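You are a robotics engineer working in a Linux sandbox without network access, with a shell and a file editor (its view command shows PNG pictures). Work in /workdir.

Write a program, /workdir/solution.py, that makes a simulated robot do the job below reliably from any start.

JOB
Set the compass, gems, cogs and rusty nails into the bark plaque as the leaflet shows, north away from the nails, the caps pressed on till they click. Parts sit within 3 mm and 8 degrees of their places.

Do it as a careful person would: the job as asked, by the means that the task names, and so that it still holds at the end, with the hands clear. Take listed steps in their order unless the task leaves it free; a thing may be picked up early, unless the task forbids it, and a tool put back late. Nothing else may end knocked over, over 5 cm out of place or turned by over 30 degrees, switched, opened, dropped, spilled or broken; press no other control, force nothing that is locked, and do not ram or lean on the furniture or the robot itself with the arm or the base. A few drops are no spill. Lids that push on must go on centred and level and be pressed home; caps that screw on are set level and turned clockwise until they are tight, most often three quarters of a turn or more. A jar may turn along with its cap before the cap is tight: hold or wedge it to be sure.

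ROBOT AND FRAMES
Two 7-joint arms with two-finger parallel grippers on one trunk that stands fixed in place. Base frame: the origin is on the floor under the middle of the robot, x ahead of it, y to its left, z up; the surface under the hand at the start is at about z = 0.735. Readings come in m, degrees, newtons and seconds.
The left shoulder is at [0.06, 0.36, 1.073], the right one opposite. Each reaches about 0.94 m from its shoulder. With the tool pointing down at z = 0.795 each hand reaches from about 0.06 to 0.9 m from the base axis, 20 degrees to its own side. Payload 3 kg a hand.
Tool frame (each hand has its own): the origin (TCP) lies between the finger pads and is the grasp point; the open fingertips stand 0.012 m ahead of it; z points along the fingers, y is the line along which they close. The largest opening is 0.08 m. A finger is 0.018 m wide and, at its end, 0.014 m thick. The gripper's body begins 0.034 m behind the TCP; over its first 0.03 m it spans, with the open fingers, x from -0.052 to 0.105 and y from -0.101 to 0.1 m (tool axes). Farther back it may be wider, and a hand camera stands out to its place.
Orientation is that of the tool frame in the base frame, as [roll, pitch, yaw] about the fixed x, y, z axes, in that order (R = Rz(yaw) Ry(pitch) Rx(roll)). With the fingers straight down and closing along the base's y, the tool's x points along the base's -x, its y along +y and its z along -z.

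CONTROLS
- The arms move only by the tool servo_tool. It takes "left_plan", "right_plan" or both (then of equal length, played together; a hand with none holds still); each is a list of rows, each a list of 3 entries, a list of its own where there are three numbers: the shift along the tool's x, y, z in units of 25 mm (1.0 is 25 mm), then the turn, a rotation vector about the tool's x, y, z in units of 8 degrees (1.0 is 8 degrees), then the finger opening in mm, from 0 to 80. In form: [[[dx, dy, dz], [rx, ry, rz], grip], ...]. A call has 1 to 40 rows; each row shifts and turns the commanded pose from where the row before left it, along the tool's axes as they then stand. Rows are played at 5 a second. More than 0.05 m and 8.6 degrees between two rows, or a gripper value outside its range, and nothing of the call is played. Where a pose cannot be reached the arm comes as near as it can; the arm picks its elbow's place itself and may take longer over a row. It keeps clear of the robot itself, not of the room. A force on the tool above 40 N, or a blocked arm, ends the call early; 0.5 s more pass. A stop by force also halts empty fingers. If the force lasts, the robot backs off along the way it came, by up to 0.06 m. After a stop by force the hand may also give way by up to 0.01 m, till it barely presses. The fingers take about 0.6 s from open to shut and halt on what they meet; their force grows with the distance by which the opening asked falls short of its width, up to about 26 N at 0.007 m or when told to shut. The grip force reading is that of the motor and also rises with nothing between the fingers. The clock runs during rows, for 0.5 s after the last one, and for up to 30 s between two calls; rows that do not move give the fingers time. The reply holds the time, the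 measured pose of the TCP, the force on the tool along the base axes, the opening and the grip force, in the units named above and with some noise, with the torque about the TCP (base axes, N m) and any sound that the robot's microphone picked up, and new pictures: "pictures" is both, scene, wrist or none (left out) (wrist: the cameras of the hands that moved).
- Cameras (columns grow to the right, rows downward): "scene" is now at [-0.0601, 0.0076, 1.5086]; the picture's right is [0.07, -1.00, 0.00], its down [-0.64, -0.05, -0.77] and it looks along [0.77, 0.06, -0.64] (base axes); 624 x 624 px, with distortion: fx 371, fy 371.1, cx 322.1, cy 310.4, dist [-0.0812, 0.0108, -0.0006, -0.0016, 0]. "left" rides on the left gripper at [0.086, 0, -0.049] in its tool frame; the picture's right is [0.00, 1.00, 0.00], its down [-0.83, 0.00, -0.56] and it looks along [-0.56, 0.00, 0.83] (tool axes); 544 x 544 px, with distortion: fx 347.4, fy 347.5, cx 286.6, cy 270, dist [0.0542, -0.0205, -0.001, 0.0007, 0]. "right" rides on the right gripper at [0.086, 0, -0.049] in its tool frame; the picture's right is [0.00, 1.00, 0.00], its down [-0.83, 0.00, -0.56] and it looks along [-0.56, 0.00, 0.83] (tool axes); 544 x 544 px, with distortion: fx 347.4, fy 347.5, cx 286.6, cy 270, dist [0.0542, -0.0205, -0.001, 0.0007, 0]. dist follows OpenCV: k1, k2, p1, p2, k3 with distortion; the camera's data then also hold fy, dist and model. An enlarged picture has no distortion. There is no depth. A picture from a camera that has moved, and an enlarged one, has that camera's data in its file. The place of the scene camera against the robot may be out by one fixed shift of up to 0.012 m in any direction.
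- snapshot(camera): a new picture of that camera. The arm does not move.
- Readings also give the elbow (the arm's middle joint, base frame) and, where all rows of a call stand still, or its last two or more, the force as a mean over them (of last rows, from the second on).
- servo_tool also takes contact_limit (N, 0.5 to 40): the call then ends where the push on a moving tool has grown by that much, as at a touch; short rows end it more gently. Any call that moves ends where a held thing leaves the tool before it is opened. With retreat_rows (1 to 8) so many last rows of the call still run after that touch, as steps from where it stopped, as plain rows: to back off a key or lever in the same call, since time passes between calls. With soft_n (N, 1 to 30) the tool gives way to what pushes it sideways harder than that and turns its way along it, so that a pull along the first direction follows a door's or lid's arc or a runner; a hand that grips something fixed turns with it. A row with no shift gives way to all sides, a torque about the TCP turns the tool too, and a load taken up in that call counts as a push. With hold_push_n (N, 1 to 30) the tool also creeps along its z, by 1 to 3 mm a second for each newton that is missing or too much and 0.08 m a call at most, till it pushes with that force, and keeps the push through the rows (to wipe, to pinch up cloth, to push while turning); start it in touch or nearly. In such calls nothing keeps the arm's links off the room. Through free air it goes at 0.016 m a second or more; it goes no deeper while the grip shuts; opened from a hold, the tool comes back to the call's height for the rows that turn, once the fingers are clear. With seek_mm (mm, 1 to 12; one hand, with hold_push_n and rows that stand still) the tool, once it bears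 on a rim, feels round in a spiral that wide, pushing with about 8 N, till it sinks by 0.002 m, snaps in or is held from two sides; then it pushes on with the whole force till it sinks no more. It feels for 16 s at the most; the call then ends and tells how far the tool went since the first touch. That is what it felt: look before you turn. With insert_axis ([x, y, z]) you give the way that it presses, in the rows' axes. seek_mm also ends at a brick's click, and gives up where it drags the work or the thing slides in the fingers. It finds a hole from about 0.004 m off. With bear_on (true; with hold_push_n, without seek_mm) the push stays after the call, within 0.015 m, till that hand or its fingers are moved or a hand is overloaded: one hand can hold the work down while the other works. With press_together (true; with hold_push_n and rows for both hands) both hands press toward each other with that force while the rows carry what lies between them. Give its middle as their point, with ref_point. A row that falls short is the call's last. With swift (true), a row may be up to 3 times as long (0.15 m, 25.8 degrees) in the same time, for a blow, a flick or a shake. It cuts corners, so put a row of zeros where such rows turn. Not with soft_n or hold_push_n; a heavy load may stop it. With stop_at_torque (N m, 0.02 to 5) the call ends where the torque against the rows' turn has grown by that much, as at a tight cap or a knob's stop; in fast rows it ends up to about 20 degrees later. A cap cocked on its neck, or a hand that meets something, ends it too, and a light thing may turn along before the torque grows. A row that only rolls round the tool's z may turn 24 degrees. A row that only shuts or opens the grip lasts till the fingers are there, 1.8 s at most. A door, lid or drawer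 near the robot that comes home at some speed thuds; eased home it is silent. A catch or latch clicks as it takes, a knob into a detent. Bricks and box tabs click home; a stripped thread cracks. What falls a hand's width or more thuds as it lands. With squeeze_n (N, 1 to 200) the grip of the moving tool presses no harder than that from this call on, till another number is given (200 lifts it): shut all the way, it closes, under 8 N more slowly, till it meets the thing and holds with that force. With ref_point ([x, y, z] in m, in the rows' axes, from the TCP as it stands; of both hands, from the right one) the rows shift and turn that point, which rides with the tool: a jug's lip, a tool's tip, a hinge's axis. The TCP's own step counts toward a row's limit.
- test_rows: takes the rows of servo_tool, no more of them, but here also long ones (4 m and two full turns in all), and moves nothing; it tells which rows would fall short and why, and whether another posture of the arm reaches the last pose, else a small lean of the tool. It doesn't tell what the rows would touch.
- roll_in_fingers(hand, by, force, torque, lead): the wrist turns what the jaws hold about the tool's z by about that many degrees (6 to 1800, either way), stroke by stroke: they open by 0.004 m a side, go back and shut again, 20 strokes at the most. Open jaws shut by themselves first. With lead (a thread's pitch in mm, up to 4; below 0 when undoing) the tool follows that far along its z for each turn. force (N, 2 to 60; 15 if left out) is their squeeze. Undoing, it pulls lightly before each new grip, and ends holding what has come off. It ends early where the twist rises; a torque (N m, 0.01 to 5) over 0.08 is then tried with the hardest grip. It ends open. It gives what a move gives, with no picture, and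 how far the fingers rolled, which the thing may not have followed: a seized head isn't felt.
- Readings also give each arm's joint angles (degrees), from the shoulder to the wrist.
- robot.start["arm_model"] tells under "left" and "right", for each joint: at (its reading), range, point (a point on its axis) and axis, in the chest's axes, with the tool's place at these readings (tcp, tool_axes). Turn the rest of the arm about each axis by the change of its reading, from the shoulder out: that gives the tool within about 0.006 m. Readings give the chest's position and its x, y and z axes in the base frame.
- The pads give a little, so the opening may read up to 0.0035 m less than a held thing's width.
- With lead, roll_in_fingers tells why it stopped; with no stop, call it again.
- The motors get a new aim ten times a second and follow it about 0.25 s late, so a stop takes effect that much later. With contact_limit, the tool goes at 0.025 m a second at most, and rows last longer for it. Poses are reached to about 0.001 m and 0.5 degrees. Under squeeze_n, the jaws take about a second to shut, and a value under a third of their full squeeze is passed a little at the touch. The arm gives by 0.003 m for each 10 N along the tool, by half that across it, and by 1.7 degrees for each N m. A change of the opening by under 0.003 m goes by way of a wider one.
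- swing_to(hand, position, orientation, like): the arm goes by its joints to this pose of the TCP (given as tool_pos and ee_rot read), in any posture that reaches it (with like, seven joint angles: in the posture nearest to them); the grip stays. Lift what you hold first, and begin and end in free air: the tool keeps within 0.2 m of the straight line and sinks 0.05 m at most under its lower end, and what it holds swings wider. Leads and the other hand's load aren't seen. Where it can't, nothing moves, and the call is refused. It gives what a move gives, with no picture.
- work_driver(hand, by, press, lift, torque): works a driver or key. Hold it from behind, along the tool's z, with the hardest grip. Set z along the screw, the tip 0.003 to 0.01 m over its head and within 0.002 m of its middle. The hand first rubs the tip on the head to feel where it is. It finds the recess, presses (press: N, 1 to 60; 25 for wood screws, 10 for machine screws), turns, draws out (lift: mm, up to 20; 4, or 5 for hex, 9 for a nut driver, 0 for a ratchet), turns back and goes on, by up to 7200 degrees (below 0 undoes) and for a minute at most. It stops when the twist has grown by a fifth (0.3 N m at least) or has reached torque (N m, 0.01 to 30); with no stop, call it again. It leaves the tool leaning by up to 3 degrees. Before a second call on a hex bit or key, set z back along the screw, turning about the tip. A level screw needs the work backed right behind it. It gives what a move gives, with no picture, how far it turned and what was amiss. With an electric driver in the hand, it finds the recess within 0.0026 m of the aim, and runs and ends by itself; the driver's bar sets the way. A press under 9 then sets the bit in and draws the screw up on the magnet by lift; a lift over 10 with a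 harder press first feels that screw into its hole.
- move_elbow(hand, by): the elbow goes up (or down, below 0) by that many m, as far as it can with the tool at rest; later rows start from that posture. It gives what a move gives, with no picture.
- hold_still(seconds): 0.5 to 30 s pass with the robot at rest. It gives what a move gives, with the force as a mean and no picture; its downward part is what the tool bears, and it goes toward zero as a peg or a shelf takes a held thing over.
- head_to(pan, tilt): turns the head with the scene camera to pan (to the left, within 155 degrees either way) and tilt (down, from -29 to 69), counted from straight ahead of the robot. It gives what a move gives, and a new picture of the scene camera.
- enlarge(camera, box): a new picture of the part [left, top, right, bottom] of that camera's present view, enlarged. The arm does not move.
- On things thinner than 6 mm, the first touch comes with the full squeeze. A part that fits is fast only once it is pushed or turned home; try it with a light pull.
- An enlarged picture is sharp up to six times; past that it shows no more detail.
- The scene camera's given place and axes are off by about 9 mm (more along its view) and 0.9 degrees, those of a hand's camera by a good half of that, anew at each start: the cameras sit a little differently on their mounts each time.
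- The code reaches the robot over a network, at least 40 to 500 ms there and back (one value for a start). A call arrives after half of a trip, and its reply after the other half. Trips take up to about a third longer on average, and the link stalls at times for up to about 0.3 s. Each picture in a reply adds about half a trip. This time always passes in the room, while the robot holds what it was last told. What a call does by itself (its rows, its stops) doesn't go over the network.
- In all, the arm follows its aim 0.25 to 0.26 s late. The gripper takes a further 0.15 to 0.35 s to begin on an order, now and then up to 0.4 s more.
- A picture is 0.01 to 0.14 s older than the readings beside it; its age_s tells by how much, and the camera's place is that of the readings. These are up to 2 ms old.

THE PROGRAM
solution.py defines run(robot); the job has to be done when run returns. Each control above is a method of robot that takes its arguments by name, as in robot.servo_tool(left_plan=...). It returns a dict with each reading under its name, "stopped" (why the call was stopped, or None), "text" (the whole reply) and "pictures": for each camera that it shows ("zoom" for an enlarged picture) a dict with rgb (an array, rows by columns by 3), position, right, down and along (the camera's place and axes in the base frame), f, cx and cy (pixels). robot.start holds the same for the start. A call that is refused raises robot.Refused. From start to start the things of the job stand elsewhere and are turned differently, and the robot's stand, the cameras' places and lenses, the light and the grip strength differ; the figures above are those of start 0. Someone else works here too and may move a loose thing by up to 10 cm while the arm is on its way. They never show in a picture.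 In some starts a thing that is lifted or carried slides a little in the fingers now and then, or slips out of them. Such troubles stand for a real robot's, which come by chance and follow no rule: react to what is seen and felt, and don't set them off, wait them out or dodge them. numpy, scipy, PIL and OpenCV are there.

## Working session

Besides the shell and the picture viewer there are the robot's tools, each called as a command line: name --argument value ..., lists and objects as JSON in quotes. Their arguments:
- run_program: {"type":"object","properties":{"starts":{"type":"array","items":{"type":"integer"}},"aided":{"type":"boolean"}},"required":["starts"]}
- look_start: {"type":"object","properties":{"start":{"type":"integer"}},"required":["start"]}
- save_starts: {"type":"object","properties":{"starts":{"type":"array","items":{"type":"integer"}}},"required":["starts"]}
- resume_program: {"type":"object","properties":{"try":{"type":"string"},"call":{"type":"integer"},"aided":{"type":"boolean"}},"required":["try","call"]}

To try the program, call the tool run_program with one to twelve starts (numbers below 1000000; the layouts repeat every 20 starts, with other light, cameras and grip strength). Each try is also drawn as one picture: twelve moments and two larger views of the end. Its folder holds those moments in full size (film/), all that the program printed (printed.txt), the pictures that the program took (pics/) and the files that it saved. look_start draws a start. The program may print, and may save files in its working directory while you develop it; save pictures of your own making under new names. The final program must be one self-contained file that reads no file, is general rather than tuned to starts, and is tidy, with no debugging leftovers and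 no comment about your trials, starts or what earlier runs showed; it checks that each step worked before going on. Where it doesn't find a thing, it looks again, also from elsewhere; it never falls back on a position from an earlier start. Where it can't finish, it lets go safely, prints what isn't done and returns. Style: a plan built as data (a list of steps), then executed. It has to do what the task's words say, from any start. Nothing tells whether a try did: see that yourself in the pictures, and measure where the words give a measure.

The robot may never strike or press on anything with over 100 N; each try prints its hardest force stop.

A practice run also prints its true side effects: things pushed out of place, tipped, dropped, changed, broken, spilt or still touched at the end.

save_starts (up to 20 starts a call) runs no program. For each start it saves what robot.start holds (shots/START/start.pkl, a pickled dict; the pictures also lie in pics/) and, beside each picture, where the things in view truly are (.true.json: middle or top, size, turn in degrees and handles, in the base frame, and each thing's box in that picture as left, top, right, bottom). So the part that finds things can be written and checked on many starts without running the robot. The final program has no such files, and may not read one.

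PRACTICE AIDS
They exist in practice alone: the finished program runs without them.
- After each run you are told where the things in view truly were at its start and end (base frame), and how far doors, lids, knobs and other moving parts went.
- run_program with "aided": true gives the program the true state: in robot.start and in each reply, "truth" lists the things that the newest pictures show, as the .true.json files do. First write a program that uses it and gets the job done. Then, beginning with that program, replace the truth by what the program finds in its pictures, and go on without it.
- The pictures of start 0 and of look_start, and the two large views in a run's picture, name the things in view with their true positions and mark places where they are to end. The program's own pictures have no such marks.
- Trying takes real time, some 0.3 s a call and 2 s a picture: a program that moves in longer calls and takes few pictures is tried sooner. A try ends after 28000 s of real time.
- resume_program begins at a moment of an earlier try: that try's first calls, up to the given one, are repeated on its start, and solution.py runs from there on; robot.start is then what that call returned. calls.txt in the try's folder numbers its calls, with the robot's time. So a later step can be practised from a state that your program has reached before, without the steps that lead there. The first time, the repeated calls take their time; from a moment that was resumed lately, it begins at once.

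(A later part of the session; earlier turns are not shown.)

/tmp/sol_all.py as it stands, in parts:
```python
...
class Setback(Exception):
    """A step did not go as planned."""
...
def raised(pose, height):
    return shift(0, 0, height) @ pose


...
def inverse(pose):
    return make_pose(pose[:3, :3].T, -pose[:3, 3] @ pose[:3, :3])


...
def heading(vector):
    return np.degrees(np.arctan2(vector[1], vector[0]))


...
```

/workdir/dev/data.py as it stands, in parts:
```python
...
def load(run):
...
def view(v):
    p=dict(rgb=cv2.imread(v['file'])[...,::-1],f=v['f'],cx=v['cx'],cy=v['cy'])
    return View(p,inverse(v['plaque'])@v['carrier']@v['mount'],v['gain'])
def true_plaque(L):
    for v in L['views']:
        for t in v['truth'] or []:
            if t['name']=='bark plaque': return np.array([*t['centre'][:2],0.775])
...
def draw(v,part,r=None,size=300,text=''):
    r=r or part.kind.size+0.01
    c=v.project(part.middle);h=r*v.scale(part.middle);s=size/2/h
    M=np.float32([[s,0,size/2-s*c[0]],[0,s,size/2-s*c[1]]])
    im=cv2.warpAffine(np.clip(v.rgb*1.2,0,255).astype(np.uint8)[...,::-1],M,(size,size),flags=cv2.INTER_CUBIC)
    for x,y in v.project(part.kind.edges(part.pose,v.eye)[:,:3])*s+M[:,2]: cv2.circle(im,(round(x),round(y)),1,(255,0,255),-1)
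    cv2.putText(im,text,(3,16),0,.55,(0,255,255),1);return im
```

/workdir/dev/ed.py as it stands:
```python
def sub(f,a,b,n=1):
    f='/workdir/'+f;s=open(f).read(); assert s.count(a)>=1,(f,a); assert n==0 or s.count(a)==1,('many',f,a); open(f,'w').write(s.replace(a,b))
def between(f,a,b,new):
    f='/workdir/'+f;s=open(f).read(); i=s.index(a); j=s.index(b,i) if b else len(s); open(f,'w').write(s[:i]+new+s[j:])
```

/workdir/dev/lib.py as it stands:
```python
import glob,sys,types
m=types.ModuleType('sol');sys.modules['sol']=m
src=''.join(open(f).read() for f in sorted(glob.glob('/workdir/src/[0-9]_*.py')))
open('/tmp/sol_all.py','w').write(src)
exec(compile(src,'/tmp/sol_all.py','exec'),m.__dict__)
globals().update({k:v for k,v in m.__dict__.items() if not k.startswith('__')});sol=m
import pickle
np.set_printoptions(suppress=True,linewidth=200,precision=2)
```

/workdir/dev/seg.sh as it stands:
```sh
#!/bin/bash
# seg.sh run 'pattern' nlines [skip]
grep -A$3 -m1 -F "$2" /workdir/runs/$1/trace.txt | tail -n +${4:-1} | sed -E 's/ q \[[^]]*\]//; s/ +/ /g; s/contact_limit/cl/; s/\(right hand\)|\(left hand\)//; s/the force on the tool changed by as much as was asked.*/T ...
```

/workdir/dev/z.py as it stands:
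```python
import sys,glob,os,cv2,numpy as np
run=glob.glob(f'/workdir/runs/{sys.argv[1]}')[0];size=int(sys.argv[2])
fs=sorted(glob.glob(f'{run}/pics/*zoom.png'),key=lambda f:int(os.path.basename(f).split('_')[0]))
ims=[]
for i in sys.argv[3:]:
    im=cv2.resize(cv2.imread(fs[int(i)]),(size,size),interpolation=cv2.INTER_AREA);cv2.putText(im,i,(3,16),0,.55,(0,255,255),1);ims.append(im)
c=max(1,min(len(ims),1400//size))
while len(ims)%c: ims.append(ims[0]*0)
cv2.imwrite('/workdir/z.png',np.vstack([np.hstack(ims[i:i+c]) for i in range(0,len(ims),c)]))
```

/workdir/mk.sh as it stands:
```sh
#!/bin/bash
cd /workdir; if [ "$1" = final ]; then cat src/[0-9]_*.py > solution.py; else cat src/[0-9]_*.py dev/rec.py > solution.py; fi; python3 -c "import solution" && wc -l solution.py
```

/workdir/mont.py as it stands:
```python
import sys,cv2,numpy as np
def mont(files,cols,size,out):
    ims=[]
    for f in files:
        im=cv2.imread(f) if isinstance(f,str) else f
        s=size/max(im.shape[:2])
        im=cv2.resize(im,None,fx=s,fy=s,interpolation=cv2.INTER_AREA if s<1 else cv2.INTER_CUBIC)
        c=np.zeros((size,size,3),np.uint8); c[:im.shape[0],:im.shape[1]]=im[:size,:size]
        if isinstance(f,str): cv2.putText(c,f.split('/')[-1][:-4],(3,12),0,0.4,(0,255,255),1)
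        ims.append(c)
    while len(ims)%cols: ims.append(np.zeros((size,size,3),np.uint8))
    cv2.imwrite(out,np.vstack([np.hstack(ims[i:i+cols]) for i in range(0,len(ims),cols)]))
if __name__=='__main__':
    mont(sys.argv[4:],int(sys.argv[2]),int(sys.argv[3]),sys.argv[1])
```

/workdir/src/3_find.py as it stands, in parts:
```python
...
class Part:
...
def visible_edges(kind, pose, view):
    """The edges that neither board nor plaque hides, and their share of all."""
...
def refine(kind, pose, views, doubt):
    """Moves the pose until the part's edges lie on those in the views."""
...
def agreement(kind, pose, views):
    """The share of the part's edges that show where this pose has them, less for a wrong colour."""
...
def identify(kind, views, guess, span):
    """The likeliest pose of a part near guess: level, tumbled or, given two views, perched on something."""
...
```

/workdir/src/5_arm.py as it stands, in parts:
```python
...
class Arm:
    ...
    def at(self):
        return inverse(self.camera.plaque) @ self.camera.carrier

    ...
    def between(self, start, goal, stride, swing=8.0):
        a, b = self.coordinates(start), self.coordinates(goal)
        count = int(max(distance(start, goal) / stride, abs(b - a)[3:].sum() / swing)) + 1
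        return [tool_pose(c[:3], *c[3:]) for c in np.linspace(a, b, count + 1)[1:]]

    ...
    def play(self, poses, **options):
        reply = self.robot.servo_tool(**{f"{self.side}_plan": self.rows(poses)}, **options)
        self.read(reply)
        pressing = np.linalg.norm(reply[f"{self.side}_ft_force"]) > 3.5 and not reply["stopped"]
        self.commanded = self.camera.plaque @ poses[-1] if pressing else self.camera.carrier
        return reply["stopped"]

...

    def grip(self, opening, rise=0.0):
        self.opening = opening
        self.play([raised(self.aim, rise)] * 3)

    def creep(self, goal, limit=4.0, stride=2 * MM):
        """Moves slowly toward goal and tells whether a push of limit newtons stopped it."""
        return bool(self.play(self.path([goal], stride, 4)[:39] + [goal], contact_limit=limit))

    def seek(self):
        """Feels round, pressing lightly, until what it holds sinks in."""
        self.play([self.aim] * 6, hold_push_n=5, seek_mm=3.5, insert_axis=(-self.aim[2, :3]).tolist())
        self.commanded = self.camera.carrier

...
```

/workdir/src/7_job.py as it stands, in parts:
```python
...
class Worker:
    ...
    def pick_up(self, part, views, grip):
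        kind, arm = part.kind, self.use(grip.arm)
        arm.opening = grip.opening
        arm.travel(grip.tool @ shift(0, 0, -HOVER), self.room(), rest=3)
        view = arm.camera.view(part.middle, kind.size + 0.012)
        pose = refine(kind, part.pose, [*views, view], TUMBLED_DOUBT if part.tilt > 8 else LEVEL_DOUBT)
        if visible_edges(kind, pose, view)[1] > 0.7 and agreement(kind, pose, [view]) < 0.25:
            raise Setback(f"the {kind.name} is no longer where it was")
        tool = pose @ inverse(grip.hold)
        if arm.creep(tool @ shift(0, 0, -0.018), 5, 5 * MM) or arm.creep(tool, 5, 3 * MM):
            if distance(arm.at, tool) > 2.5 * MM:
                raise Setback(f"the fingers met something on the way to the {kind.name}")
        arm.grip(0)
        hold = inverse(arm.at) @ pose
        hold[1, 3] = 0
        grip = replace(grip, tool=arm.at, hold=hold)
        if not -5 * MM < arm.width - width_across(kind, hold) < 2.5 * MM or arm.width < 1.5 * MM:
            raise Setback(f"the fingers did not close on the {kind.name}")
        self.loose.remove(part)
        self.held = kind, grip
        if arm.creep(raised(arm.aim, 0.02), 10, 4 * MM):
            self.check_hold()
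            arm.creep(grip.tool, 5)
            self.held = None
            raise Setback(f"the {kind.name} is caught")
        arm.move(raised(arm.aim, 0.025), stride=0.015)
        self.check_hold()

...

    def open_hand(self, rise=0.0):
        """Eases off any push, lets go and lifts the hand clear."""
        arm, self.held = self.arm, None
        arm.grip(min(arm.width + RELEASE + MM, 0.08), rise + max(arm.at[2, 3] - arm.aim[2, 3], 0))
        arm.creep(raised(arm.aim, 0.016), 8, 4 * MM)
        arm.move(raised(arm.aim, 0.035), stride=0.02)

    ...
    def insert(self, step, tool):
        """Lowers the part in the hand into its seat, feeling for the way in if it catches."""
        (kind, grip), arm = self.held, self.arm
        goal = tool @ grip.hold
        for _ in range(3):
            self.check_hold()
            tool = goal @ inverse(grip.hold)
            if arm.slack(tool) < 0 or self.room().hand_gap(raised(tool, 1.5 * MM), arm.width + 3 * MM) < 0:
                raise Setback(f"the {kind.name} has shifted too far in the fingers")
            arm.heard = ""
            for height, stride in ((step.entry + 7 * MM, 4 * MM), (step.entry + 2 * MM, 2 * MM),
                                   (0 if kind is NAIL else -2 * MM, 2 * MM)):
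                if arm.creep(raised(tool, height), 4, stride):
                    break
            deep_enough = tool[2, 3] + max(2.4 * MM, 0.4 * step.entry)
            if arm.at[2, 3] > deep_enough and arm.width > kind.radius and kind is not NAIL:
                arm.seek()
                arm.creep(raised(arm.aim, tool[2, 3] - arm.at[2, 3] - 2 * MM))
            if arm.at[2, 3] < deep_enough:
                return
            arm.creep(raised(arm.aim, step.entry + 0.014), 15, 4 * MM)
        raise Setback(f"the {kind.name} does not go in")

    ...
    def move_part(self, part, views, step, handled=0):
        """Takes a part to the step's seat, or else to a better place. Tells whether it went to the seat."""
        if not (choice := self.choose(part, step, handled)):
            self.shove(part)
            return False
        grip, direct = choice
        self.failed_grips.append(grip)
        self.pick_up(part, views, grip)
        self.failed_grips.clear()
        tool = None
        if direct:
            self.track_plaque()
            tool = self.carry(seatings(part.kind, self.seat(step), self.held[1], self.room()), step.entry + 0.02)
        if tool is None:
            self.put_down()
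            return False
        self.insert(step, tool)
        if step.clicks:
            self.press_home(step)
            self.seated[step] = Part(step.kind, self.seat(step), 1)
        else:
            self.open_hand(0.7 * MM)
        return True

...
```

resume_program --try "021_start30" --call 267

```text
start 30: the program ran to its end; ended at 501 s after 2 calls; force stops 1, the hardest at 40 N; side effects: pq slab is still touched; picture: runs/022_start30/film.png
truly, at the start (base frame, m): brass bezel middle [0.748, 0.118, 0.759], turned -179.0 degrees; large compass middle [0.735, -0.231, 0.761], turned -90.0 degrees; teal resin gem middle [0.465, -0.212, 0.744], turned 126.0 degrees; orange resin gem middle [0.559, -0.173, 0.762], turned 174.0 degrees; large brass cog middle [0.618, -0.365, 0.757], turned 34.0 degrees; medium copper cog middle [0.458, -0.072, 0.739], turned 45.0 degrees; small steel cog middle [0.676, -0.192, 0.757], turned -61.0 degrees; long rusty nail middle [0.602, 0.175, 0.768], turned -90.0 degrees; long rusty nail middle [0.65, 0.175, 0.768], turned -90.0 degrees; long rusty nail middle [0.698, 0.175, 0.768], turned -90.0 degrees; black dome cap middle [0.71, 0.056, 0.76], turned -32.0 degrees; black dome cap middle [0.566, 0.107, 0.76], turned -94.0 degrees; black dome cap middle [0.609, 0.29, 0.76], turned 70.0 degrees; bark plaque middle [0.622, -0.025, 0.772], turned -90.0 degrees; plaque work board middle [0.627, -0.025, 0.751], turned -90.0 degrees; blue work t-shirt middle [0.629, 0.502, 0.785], its own corners (two of the hem, then the upper outer ends) [[0.586, 0.403, 0.741], [0.604, 0.435, 0.74], [0.669, 0.405, 0.769], [0.654, 0.405, 0.743]], the middle of its top edge [0.65, 0.56, 0.818], 12% lying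 open
truly, at the end (base frame, m): brass bezel middle [0.693, -0.036, 0.776], turned -161.0 degrees; large compass middle [0.693, -0.037, 0.784], turned -89.0 degrees; teal resin gem middle [0.679, 0.013, 0.779], turned 127.0 degrees; orange resin gem middle [0.65, -0.065, 0.779], turned 175.0 degrees; large brass cog middle [0.628, 0.004, 0.779], turned -90.0 degrees; medium copper cog middle [0.62, -0.036, 0.779], turned -89.0 degrees; small steel cog middle [0.604, -0.063, 0.779], turned -84.0 degrees; long rusty nail middle [0.601, 0.175, 0.768], turned -90.0 degrees; long rusty nail middle [0.649, 0.175, 0.768], turned -90.0 degrees; long rusty nail middle [0.697, 0.175, 0.768], turned -90.0 degrees; black dome cap middle [0.709, 0.056, 0.76], turned -32.0 degrees; black dome cap middle [0.565, 0.107, 0.76], turned -94.0 degrees; black dome cap middle [0.608, 0.29, 0.76], turned 70.0 degrees; bark plaque middle [0.621, -0.024, 0.772], turned -89.0 degrees; plaque work board middle [0.626, -0.025, 0.751], turned -90.0 degrees; plaque leaflet middle [0.902, -0.041, 0.868], turned -88.0 degrees
{'time_s': 497.7, 'right_tool_pos': [0.6045, -0.0626, 0.7881], 'right_ft_force': [0.1, -0.8, 2.5], 'right_gripper_width': 0.0231, 'right_grip_force': 35.9, 'stopped': None}
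{'time_s': 499.0, 'right_tool_pos': [0.6039, -0.0626, 0.7875], 'right_ft_force': [-1.1, 0.1, 0.4], 'right_gripper_width': 0.0359, 'right_grip_force': 0.0, 'stopped': 'stopped in row 1 (right hand): the force on the tool passed its limit at 40 N (the readings are from after the stop); the commanded pose is now the measured one'}
{'time_s': 500.9, 'right_tool_pos': [0.6039, -0.0627, 0.7873], 'right_ft_force': [-0.1, -0.7, 0.6], 'right_gripper_width': 0.0301, 'right_grip_force': 0.2, 'stopped': None}
time_s: 500.9
left_tool_pos: [0.42, 0.4998, 1.03]
left_ee_rot: [179.9, 0.1, 159.8]
left_ft_force: [-1.0, -0.2, 0.0]
left_mean force: [0.0, 0.08, 0.25]
left_torque: [0.04, 0.03, 0.01]
left_gripper_width: 0.0799
left_grip_force: 0.1
left_joint angles: [-2.9, -26.9, -18.0, 151.1, -9.8, 54.9, -33.6]
left_elbow: [-0.0133, 0.3801, 1.3918]
right_tool_pos: [0.6039, -0.0627, 0.7873]
right_ee_rot: [179.9, 0.5, -118.2]
right_ft_force: [-0.1, -0.7, 0.6]
right_mean force: [-0.09, 0.02, 0.04]
right_torque: [-0.01, 0.02, -0.01]
right_gripper_width: 0.0301
right_grip_force: 0.2
right_joint angles: [21.9, 37.4, 6.7, 110.7, -6.9, 31.9, -28.8]
right_elbow: [0.2958, -0.2542, 1.2725]
right joints allow a turn about the tool's z of: [180.0, -210.0]
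chest position: [0.0001, 0.0001, 1.073]
chest axes: [[1.0, 0.0, 0.0], [0.0, 1.0, 0.0], [0.0, 0.0, 1.0]]
head pan, tilt: [0.0, 47.1]
stops so far: 1, the hardest at 40 N
```

```bash
cd /workdir && cat > solution.py <<'E'
def run(robot):
    def show(r): print(*[r[k] for k in ('time_s','right_tool_pos','right_ft_force','right_gripper_width','right_grip_force','stopped')])
    show(robot.servo_tool(right_plan=[[[0,0,-0.7/25],[0,0,0],0]]+[[[0,0,0],[0,0,0],0]]*1))
    show(robot.servo_tool(right_plan=[[[0,0,0],[0,0,0],22]]*2))
    show(robot.servo_tool(right_plan=[[[0,0,0],[0,0,0],30.1]]*2))
    for i in range(6):
        show(robot.servo_tool(right_plan=[[[0,0,0],[0,0,0],0]]*3))
        show(robot.servo_tool(right_plan=[[[0,0,0],[0,0,0],30.1]]*3))
E
```

```text
(no output)
```

resume_program --try "021_start30" --call 267

```text
start 30: the program ran to its end; ended at 522 s after 15 calls; force stops 1, the hardest at 40 N; side effects: none; picture: runs/023_start30/film.png
truly, at the start (base frame, m): brass bezel middle [0.748, 0.118, 0.759], turned -179.0 degrees; large compass middle [0.735, -0.231, 0.761], turned -90.0 degrees; teal resin gem middle [0.465, -0.212, 0.744], turned 126.0 degrees; orange resin gem middle [0.559, -0.173, 0.762], turned 174.0 degrees; large brass cog middle [0.618, -0.365, 0.757], turned 34.0 degrees; medium copper cog middle [0.458, -0.072, 0.739], turned 45.0 degrees; small steel cog middle [0.676, -0.192, 0.757], turned -61.0 degrees; long rusty nail middle [0.602, 0.175, 0.768], turned -90.0 degrees; long rusty nail middle [0.65, 0.175, 0.768], turned -90.0 degrees; long rusty nail middle [0.698, 0.175, 0.768], turned -90.0 degrees; black dome cap middle [0.71, 0.056, 0.76], turned -32.0 degrees; black dome cap middle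 [0.566, 0.107, 0.76], turned -94.0 degrees; black dome cap middle [0.609, 0.29, 0.76], turned 70.0 degrees; bark plaque middle [0.622, -0.025, 0.772], turned -90.0 degrees; plaque work board middle [0.627, -0.025, 0.751], turned -90.0 degrees; blue work t-shirt middle [0.629, 0.502, 0.785], its own corners (two of the hem, then the upper outer ends) [[0.586, 0.403, 0.741], [0.604, 0.435, 0.74], [0.669, 0.405, 0.769], [0.654, 0.405, 0.743]], the middle of its top edge [0.65, 0.56, 0.818], 12% lying open
truly, at the end (base frame, m): brass bezel middle [0.693, -0.036, 0.776], turned -161.0 degrees; large compass middle [0.693, -0.037, 0.784], turned -89.0 degrees; teal resin gem middle [0.679, 0.013, 0.779], turned 127.0 degrees; orange resin gem middle [0.65, -0.065, 0.779], turned 175.0 degrees; large brass cog middle [0.628, 0.004, 0.779], turned -90.0 degrees; medium copper cog middle [0.62, -0.036, 0.779], turned -89.0 degrees; small steel cog middle [0.604, -0.063, 0.779], turned -83.0 degrees; long rusty nail middle [0.601, 0.175, 0.768], turned -90.0 degrees; long rusty nail middle [0.649, 0.175, 0.768], turned -90.0 degrees; long rusty nail middle [0.697, 0.175, 0.768], turned -90.0 degrees; black dome cap middle [0.565, 0.107, 0.76], turned -94.0 degrees; black dome cap middle [0.608, 0.29, 0.76], turned 70.0 degrees; bark plaque middle [0.621, -0.024, 0.772], turned -89.0 degrees; plaque work board middle [0.626, -0.025, 0.751], turned -90.0 degrees; plaque leaflet middle [0.902, -0.041, 0.868], turned -88.0 degrees; blue work t-shirt middle [0.629, 0.502, 0.785], its own corners (two of the hem, then the upper outer ends) [[0.586, 0.403, 0.741], [0.604, 0.435, 0.74], [0.669, 0.405, 0.769], [0.654, 0.405, 0.743]], the middle of its top edge [0.65, 0.56, 0.818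], 12% lying open
498.9 [0.6045, -0.0626, 0.7881] [0.0, 0.0, 2.4] 0.0231 35.3 None
500.6 [0.6045, -0.0627, 0.7878] [-1.2, -0.9, 2.3] 0.0232 8.7 None
502.1 [0.6043, -0.0625, 0.7875] [-0.1, 0.7, 2.7] 0.0303 0.1 None
503.8 [0.6043, -0.0625, 0.7877] [0.8, 0.0, 0.9] 0.023 35.6 None
505.4 [0.6046, -0.0625, 0.7875] [1.3, -0.7, 2.0] 0.0298 0.3 None
507.1 [0.6045, -0.0625, 0.7877] [-0.9, -0.1, 0.4] 0.0231 35.8 None
508.8 [0.6044, -0.0625, 0.7875] [-0.8, -0.3, 2.0] 0.0298 0.1 None
510.4 [0.6043, -0.0625, 0.7878] [-0.2, 0.6, 0.4] 0.023 35.7 None
511.6 [0.6044, -0.0625, 0.7877] [-0.3, -0.2, -0.6] 0.0351 0.1 stopped in row 1 (right hand): the force on the tool passed its limit at 40 N (the readings are from after the stop); the commanded pose is now the measured one
513.3 [0.6043, -0.0624, 0.7878] [0.4, -0.2, 0.2] 0.0231 36.0 None
515.2 [0.6043, -0.0624, 0.7878] [-0.3, -0.3, 0.6] 0.03 0.1 None
517.0 [0.6043, -0.0624, 0.7877] [-0.1, -0.8, -0.3] 0.0229 35.8 None
518.5 [0.6043, -0.0624, 0.7877] [0.4, -0.4, -0.1] 0.03 0.1 None
520.3 [0.6043, -0.0624, 0.7877] [1.0, -0.2, 0.1] 0.0233 36.0 None
522.0 [0.6043, -0.0624, 0.7877] [-0.2, -1.1, -0.3] 0.0299 0.1 None
```

```bash
cd /workdir/dev && bash seg.sh 021_start23 'bezel into its pocket #0' 62 | grep -v "^ [a-z].* s0\." | cut -c1-200; echo; bash seg.sh 021_start30 'medium cog onto its pin #0' 56 | grep -v "^ [nsc].* s0\." | cut -c1-200
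```

```text
> attempt ======== bezel into its pocket #0 t=188.2 call=102
 . 191.3 r se 8 {} [0.5138, -0.3004, 0.8349] [-179.9, -0.2, -140.4] w 0.0801 F [-0.3, -0.2, 0.4]
 . 196.4 r se 13 {} [0.5212, -0.3041, 0.836] [179.9, -0.2, -59.8] w 0.0801 F [1.1, 0.4, 0.0]
< choose right [-159.7 -225.7 -11.6 -1.2 -35.1 -0. ] style (0.0, 0.0, 0.0) open 62 direct=True [0.1s z35]
 . 206.0 r se 24 {} [0.4855, -0.2983, 0.8002] [179.6, 35.4, 178.3] w 0.0621 F [-0.5, -0.2, 0.3]
 . 208.6 r se 7 {'cl': 5} [0.5018, -0.3008, 0.778] [-179.8, 34.8, 178.7] w 0.0621 F [-1.3, -0.6, -0.4]
 . 210.7 r se 7 {'cl': 5} [0.512, -0.3015, 0.763] [-179.8, 34.5, 179.0] w 0.0621 F [0.1, -0.5, -0.6]
 . 212.8 r se 3 {} [0.5118, -0.3015, 0.763] [-179.8, 34.5, 179.0] w 0.0529 F [0.1, -0.4, -0.4]
 . 214.9 r se 7 {'cl': 10} [0.5126, -0.3003, 0.7824] [-179.8, 34.5, 179.0] w 0.0529 F [0.7, 0.0, 0.0]
 . 217.1 r se 4 {} [0.5119, -0.3, 0.807] [-179.8, 34.4, 179.0] w 0.0 F [0.4, 1.1, -0.1] stopped in row 4 : the held thing left the tool; the commanded pose is now the measured one
! attempt the right arm stopped in row 4 : the held thing left the tool; the commanded pose is now the measured one
> let_go 
 . 218.0 r se 1 {} [0.5119, -0.3, 0.807] [-179.8, 34.4, 179.0] w 0.0 F [-0.6, -0.6, 0.4]
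 . 219.7 r se 3 {} [0.5119, -0.3, 0.807] [-179.8, 34.4, 179.0] w 0.006 F [0.4, -0.6, 0.1]
 . 221.7 r se 6 {'cl': 8} [0.5124, -0.3001, 0.8225] [-179.8, 34.4, 179.0] w 0.006 F [0.0, 0.7, 0.6]
 . 223.2 r se 4 {} [0.512, -0.2992, 0.8574] [-179.8, 34.4, 179.0] w 0.006 F [0.4, 0.0, 0.1]
 . 225.4 r se 7 {} [0.4197, -0.4992, 1.03] [179.7, 0.2, -160.1] w 0.006 F [-0.2, -0.1, 0.1]
 . 230.9 r sw 0 {'hand': 'right', 'position': [0.4199999999999998, -0.5000000000000003, 1.0299999999999998], 'orientation': [179.99999999999997, 0.0, -160.0], 'like': [-6.1, -26.4, -15.1, 15
< survey 
> attempt ======== bezel into its pocket #1 t=230.9 call=125
 . 248.8 r se 9 {} [0.4946, -0.2933, 0.8545] [-179.8, 0.1, -160.3] w 0.08 F [-0.2, 0.3, 0.7]
 . 253.6 r se 13 {} [0.5125, -0.3039, 0.8297] [180.0, 0.1, -79.9] w 0.08 F [0.1, -0.6, 0.1]
< choose right [-164.4 -226.3 -13. 178.9 27.9 0. ] style (0.0, 0.0, 0.0) open 62 direct=True [0.1s z41]
 . 260.6 r se 18 {} [0.4846, -0.3003, 0.8021] [-179.6, -28.0, -1.3] w 0.0619 F [0.4, 0.6, -0.5]
 . 263.2 r se 7 {'cl': 5} [0.4992, -0.3001, 0.778] [-180.0, -28.3, -1.1] w 0.0619 F [-0.3, 0.4, 0.1]
 . 265.6 r se 8 {'cl': 5} [0.5083, -0.302, 0.7615] [-179.5, -28.3, -1.3] w 0.0619 F [0.3, 0.3, -0.3]
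 . 267.3 r se 3 {} [0.5083, -0.3021, 0.7616] [-179.5, -28.3, -1.3] w 0.053 F [-0.7, 0.2, 0.6]
 . 269.5 r se 7 {'cl': 10} [0.5081, -0.3016, 0.7814] [-179.5, -28.3, -1.3] w 0.053 F [-0.8, 0.0, 0.2]
 . 271.6 r se 4 {} [0.5081, -0.3023, 0.8058] [-179.5, -28.2, -1.4] w 0.0001 F [-0.7, -0.8, -0.4] stopped in row 4 : the held thing left the tool; the commanded pose is now the measured one
! attempt the right arm stopped in row 4 : the held thing left the tool; the commanded pose is now the measured one
> let_go 
 . 272.6 r se 1 {} [0.5081, -0.3023, 0.8058] [-179.5, -28.2, -1.4] w 0.0001 F [0.0, 0.4, -0.5]
 . 274.3 r se 3 {} [0.5081, -0.3023, 0.8058] [-179.5, -28.2, -1.4] w 0.0079 F [-0.6, 0.7, -0.9]
 . 276.3 r se 6 {'cl': 8} [0.5092, -0.302, 0.8221] [-179.5, -28.2, -1.4] w 0.0079 F [-0.3, -0.3, -0.4]
 . 277.8 r se 4 {} [0.5092, -0.302, 0.8571] [-179.5, -28.2, -1.4] w 0.0079 F [0.2, -0.2, 0.0]
 . 283.4 r se 24 {} [0.4176, -0.5005, 1.0297] [179.9, 0.2, -160.0] w 0.0079 F [-0.6, 0.5, -1.4]
< survey 

> attempt ======== medium cog onto its pin #0 t=298.8 call=171
 . 301.9 r se 8 {} [0.455, -0.0709, 0.8155] [-179.9, -0.1, 140.1] w 0.0802 F [-0.2, 0.2, -0.1]
 id medium cog [-163.6 -47.4 -36.2] T0 yaw45 s0.97 | err [ 0.4 -0.4 -0.2] T0 yaw45.0 [0.2s z49]
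 . 306.8 r se 17 {} [0.4583, -0.0749, 0.8153] [180.0, -0.1, -120.2] w 0.0802 F [-0.5, -0.4, 0.4]
 id medium cog [-164. -47.2 -35.7] T0 yaw45 s0.93 | err [-0. -0.2 0.3] T0 yaw45.0 [0.2s z50]
< choose right [-169.4 -50. -26.4 207.4 0. 0. ] style (0.0, 0.0, -6.0) open 38 direct=True [6.8s z50]
 . 320.3 r se 24 {} [0.4522, -0.0732, 0.7933] [-179.6, -0.1, 27.7] w 0.0383 F [0.0, 0.4, -1.0]
 . 322.9 r se 7 {'cl': 5} [0.453, -0.0756, 0.7668] [-179.9, -0.5, 27.6] w 0.0383 F [-0.2, 0.2, 0.6]
 . 324.0 r se 8 {'cl': 5} [0.4528, -0.0753, 0.7654] [180.0, -0.5, 27.5] w 0.0383 F [0.8, -0.7, 0.9] stopped in row 2 : TOUCH
! attempt the fingers met something on the way to the medium cog
> let_go 
 . 325.1 r se 1 {} [0.4529, -0.0754, 0.7654] [180.0, -0.5, 27.5] w 0.0383 F [-0.1, 0.7, 0.4]
 . 326.6 r se 3 {} [0.4528, -0.0766, 0.7654] [180.0, -0.5, 27.5] w 0.0453 F [-0.6, -0.3, 0.8]
 . 328.5 r se 6 {'cl': 8} [0.4532, -0.0759, 0.7815] [180.0, -0.5, 27.5] w 0.0453 F [-0.6, 0.1, 0.1]
 . 330.0 r se 4 {} [0.4529, -0.0757, 0.8161] [180.0, -0.5, 27.5] w 0.0453 F [-0.7, -0.7, -0.5]
 . 335.8 r se 25 {} [0.4199, -0.4988, 1.0313] [-179.7, 0.1, -160.1] w 0.0453 F [-0.4, 0.7, 0.9]
 . 338.5 r sw 0 {'hand': 'right', 'position': [0.42000000000000015, -0.4999999999999997, 1.03], 'orientation': [-180.0, 0.0, -160.00000000000003], 'like': [-2.8, -27.2, -18.4, 151.4, -9.9, 5
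< survey 
 medium cog [-164.3 -47.8 -36.1] T0 yaw46 s0.78 | err [-0.3 -0.8 -0.1] T0 yaw45.0
> attempt ======== medium cog onto its pin #1 t=338.5 call=192
 . 349.0 r se 14 {} [0.4555, -0.0741, 0.8186] [179.9, 0.2, -159.9] w 0.0799 F [0.0, 0.0, 0.2]
 id medium cog [-163.9 -46.8 -36.1] T0 yaw45 s0.97 | err [ 0.1 0.2 -0.1] T0 yaw45.0 [0.2s z55]
 . 353.6 r se 15 {} [0.458, -0.0736, 0.814] [-179.8, 0.1, -79.8] w 0.0799 F [0.4, -0.3, 0.4]
 id medium cog [-164.3 -46.9 -35.5] T0 yaw45 s0.82 | err [-0.3 0.1 0.5] T0 yaw45.0 [0.4s z56]
 . 363.4 r se 12 {} [0.4219, -0.4975, 1.0297] [-179.9, 0.1, -160.0] w 0.0799 F [0.5, 0.1, -0.9]
< choose left [-169.6 -49.6 -26.2 27.4 0. 0. ] style (0.0, 0.0, 6.0) open 38 direct=True [6.0s z56]
 . 369.0 l se 18 {} [0.4523, -0.0753, 0.7933] [-180.0, 0.0, -152.5] w 0.038 F [1.1, 0.2, 0.8]
! attempt the medium cog is no longer where it was
> let_go 
 . 370.6 l se 1 {} [0.4524, -0.0753, 0.7934] [-180.0, 0.0, -152.5] w 0.038 F [0.4, 0.3, 0.6]
 . 372.2 l se 3 {} [0.4524, -0.0753, 0.7934] [-180.0, 0.0, -152.5] w 0.0448 F [-0.4, -0.6, 1.5]
 . 374.1 l se 6 {'cl': 8} [0.4523, -0.0734, 0.8092] [-180.0, 0.0, -152.5] w 0.0448 F [-1.3, 0.7, -0.3]
 . 375.7 l se 4 {} [0.4532, -0.0733, 0.8452] [-180.0, 0.0, -152.5] w 0.0448 F [-0.4, 0.2, 0.4]
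 . 379.3 l se 14 {} [0.4199, 0.5008, 1.0289] [-179.9, 0.0, 159.9] w 0.0448 F [0.0, -0.2, -0.5]
< survey 
 medium cog [-164.3 -47.8 -36.1] T0 yaw45 s0.77 | err [-0.3 -0.8 -0.1] T0 yaw45.0
> attempt ======== medium cog onto its pin #2 t=379.3 call=210
 . 396.6 r se 14 {} [0.4536, -0.075, 0.8162] [-179.9, -0.1, -160.0] w 0.0799 F [0.4, 0.0, 0.0]
 id medium cog [-164. -46.8 -36.1] T0 yaw45 s0.97 | err [ 0. 0.2 -0.1] T0 yaw45.0 [0.2s z61]
 . 401.4 r se 15 {} [0.4587, -0.0735, 0.8153] [179.9, 0.2, -79.9] w 0.0799 F [0.6, 0.1, -0.8]
 id medium cog [-164.2 -47. -35.8] T0 yaw45 s0.79 | err [-0.2 0. 0.2] T0 yaw45.0 [5.8s z62]
 . 414.6 r se 12 {} [0.4203, -0.4971, 1.03] [179.8, 0.0, -159.9] w 0.0799 F [0.5, 0.0, 0.0]
 . 416.9 r sw 0 {'hand': 'right', 'position': [0.42000000000000015, -0.4999999999999997, 1.03], 'orientation': [-180.0, 0.0, -160.00000000000003], 'like': [-2.8, -27.2, -18.4, 151.4, -9.9, 5
```

```bash
cd /workdir/dev && bash seg.sh 021_start30 'medium cog onto its pin #2' 16 8| cut -c1-200; python3 z.py 021_start30 400 51 57 63
```

```text
< choose left [-169.6 -49.7 -26.5 -152.6 0. 0. ] style (0.0, 0.0, -6.0) open 38 direct=True [4.7s z62]
 . 423.1 l se 21 {} [0.4535, -0.0735, 0.7932] [-179.8, -0.2, 27.5] w 0.0379 F [-0.8, -0.8, -0.5]
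 . 425.6 l se 7 {'cl': 5} [0.4525, -0.0747, 0.765] [179.9, -0.1, 27.2] w 0.0379 F [-0.3, -0.5, -0.2]
 . 427.8 l se 7 {'cl': 5} [0.4516, -0.0743, 0.7491] [179.9, -0.1, 27.2] w 0.0379 F [-0.4, -0.1, -0.5]
 . 429.5 l se 3 {} [0.4516, -0.0742, 0.7492] [180.0, -0.1, 27.2] w 0.0316 F [0.7, -0.4, 0.0]
 . 431.7 l se 7 {'cl': 10} [0.4516, -0.0741, 0.7684] [179.9, -0.1, 27.2] w 0.0316 F [-0.9, 0.3, -1.5]
 . 433.2 l se 4 {} [0.451, -0.0749, 0.7938] [179.9, -0.1, 27.2] w 0.0316 F [-0.1, 0.1, -0.2]
< held_fit medium cog [-165.1 -47. 8.6] T0 yaw46 s0.91 | err [-0.1 -0. -0.4] T0 yaw45.0 moved [-0. -0.4 0.1] 0.4deg [0.1s z64]
< plaque_drift None [0.0s z65]
 . 441.6 l se 33 {} [0.622, -0.0291, 0.8254] [-179.9, 0.1, -108.2] w 0.0316 F [0.1, 0.3, -0.1]
```

View /workdir/z.png

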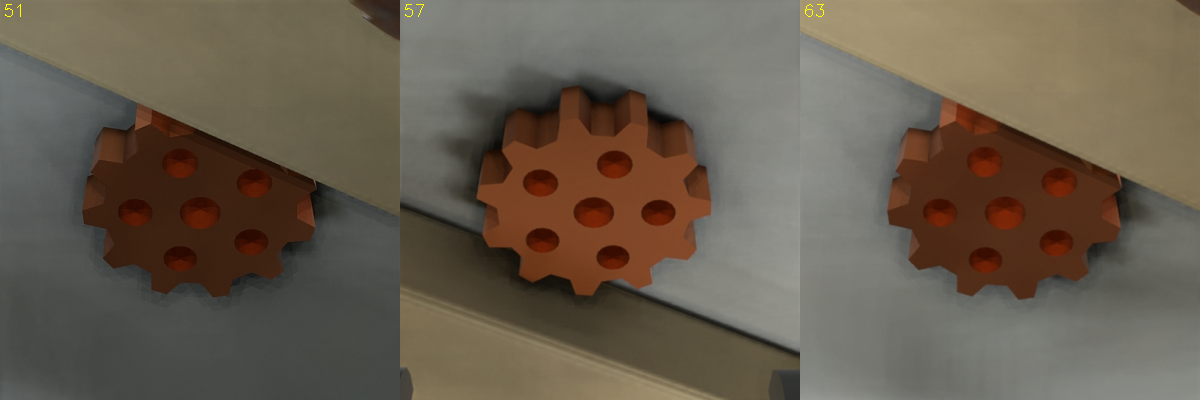

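```bash
cd /workdir/dev && cat > t30.py <<'E'
from data import *
r='/workdir/runs/021_start30';L=load(r);tp=true_plaque(L)
V={v['i']:v for v in L['views']}
vs=[view(V[55]),view(V[56])]
p=identify(MEDIUM_COG,vs,np.array([-.164,-.047,-.036]),.021);print(p.middle*1000,p.score)
w=view(V[57])
q=refine(MEDIUM_COG,p.pose,vs+[w],LEVEL_DOUBT);print(q[:3,3]*1000,agreement(MEDIUM_COG,q,[w]))
a=identify(MEDIUM_COG,[w],p.middle,.01);print(a.middle*1000,a.score)
for i in (55,57): print(V[i]['cam'],(V[i]['plaque'][:3,3]-tp)*1000,heading(V[i]['plaque'][:3,0]))
cv2.imwrite('/workdir/z.png',np.hstack([draw(w,Part(MEDIUM_COG,q),None,400),draw(w,a,None,400)]))
E
python3 t30.py; grep -c "plaque_drift None" ../runs/02[01]*/trace.txt
```

```text
[-164.25  -46.88  -35.54] 0.8188903527357905
[-164.25  -46.92  -35.52] 0.2283097249845327
[-163.47  -47.68  -36.25] 0.9728147400581105
right [ 0.01  0.37 -0.2 ] 0.06019855873408599
left [-0.09  0.32 -0.07] -0.06553228761381046
../runs/020_start21/trace.txt:2
../runs/020_start22/trace.txt:0
../runs/020_start32/trace.txt:0
../runs/020_start35/trace.txt:1
../runs/020_start36/trace.txt:1
../runs/020_start37/trace.txt:0
../runs/021_start23/trace.txt:0
../runs/021_start28/trace.txt:0
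../runs/021_start30/trace.txt:1
../runs/021_start31/trace.txt:0
../runs/021_start32/trace.txt:0
../runs/021_start37/trace.txt:0
```

```bash
cd /workdir/dev && python3 - <<'E'
from ed import *
f='src/7_job.py'
between(f,'        pose = refine(kind, part.pose, [*views, view]','        tool = pose @ inverse(grip.hold)','''        for evidence, needed in (([*views, view], 0.25), ([view], 0.4)):
            pose = refine(kind, part.pose, evidence, TUMBLED_DOUBT if part.tilt > 8 else LEVEL_DOUBT)
            if visible_edges(kind, pose, view)[1] < 0.7 or agreement(kind, pose, [view]) > needed:
                break
        else:
            raise Setback(f"the {kind.name} is no longer where it was")
''')
between(f,'    def open_hand(','        arm.creep(raised(arm.aim, 0.016)','''    def open_hand(self, rise=0.0):
        """Eases off any push, rises a little so that the fingers do not scrape, lets go and lifts clear."""
        arm, self.held = self.arm, None
        arm.play([raised(arm.at, rise)] * 2)
        arm.grip(min(arm.width + RELEASE + MM, 0.08))
''')
sub(f,"self.open_hand(0.7 * MM)","self.open_hand(0 if part.kind is NAIL else 1.7 * MM)")
sub(f,'''            if arm.at[2, 3] > deep_enough and arm.width > kind.radius and kind is not NAIL:
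                arm.seek()
                arm.creep(raised(arm.aim, tool[2, 3] - arm.at[2, 3] - 2 * MM))
''','''            for seeking in (False, True):
                if arm.at[2, 3] > deep_enough and arm.width > kind.radius and kind is not NAIL:
                    if seeking:
                        arm.seek()
                    arm.creep(raised(arm.aim, tool[2, 3] - arm.at[2, 3] - 2 * MM))
''')
f='src/5_arm.py'
sub(f,'''    def grip(self, opening, rise=0.0):
        self.opening = opening
        self.play([raised(self.aim, rise)] * 3)''','''    def grip(self, opening):
        self.opening = opening
        self.play([self.aim] * 3)''')
E
cd .. && ./mk.sh
```

```text
1869 solution.py
```

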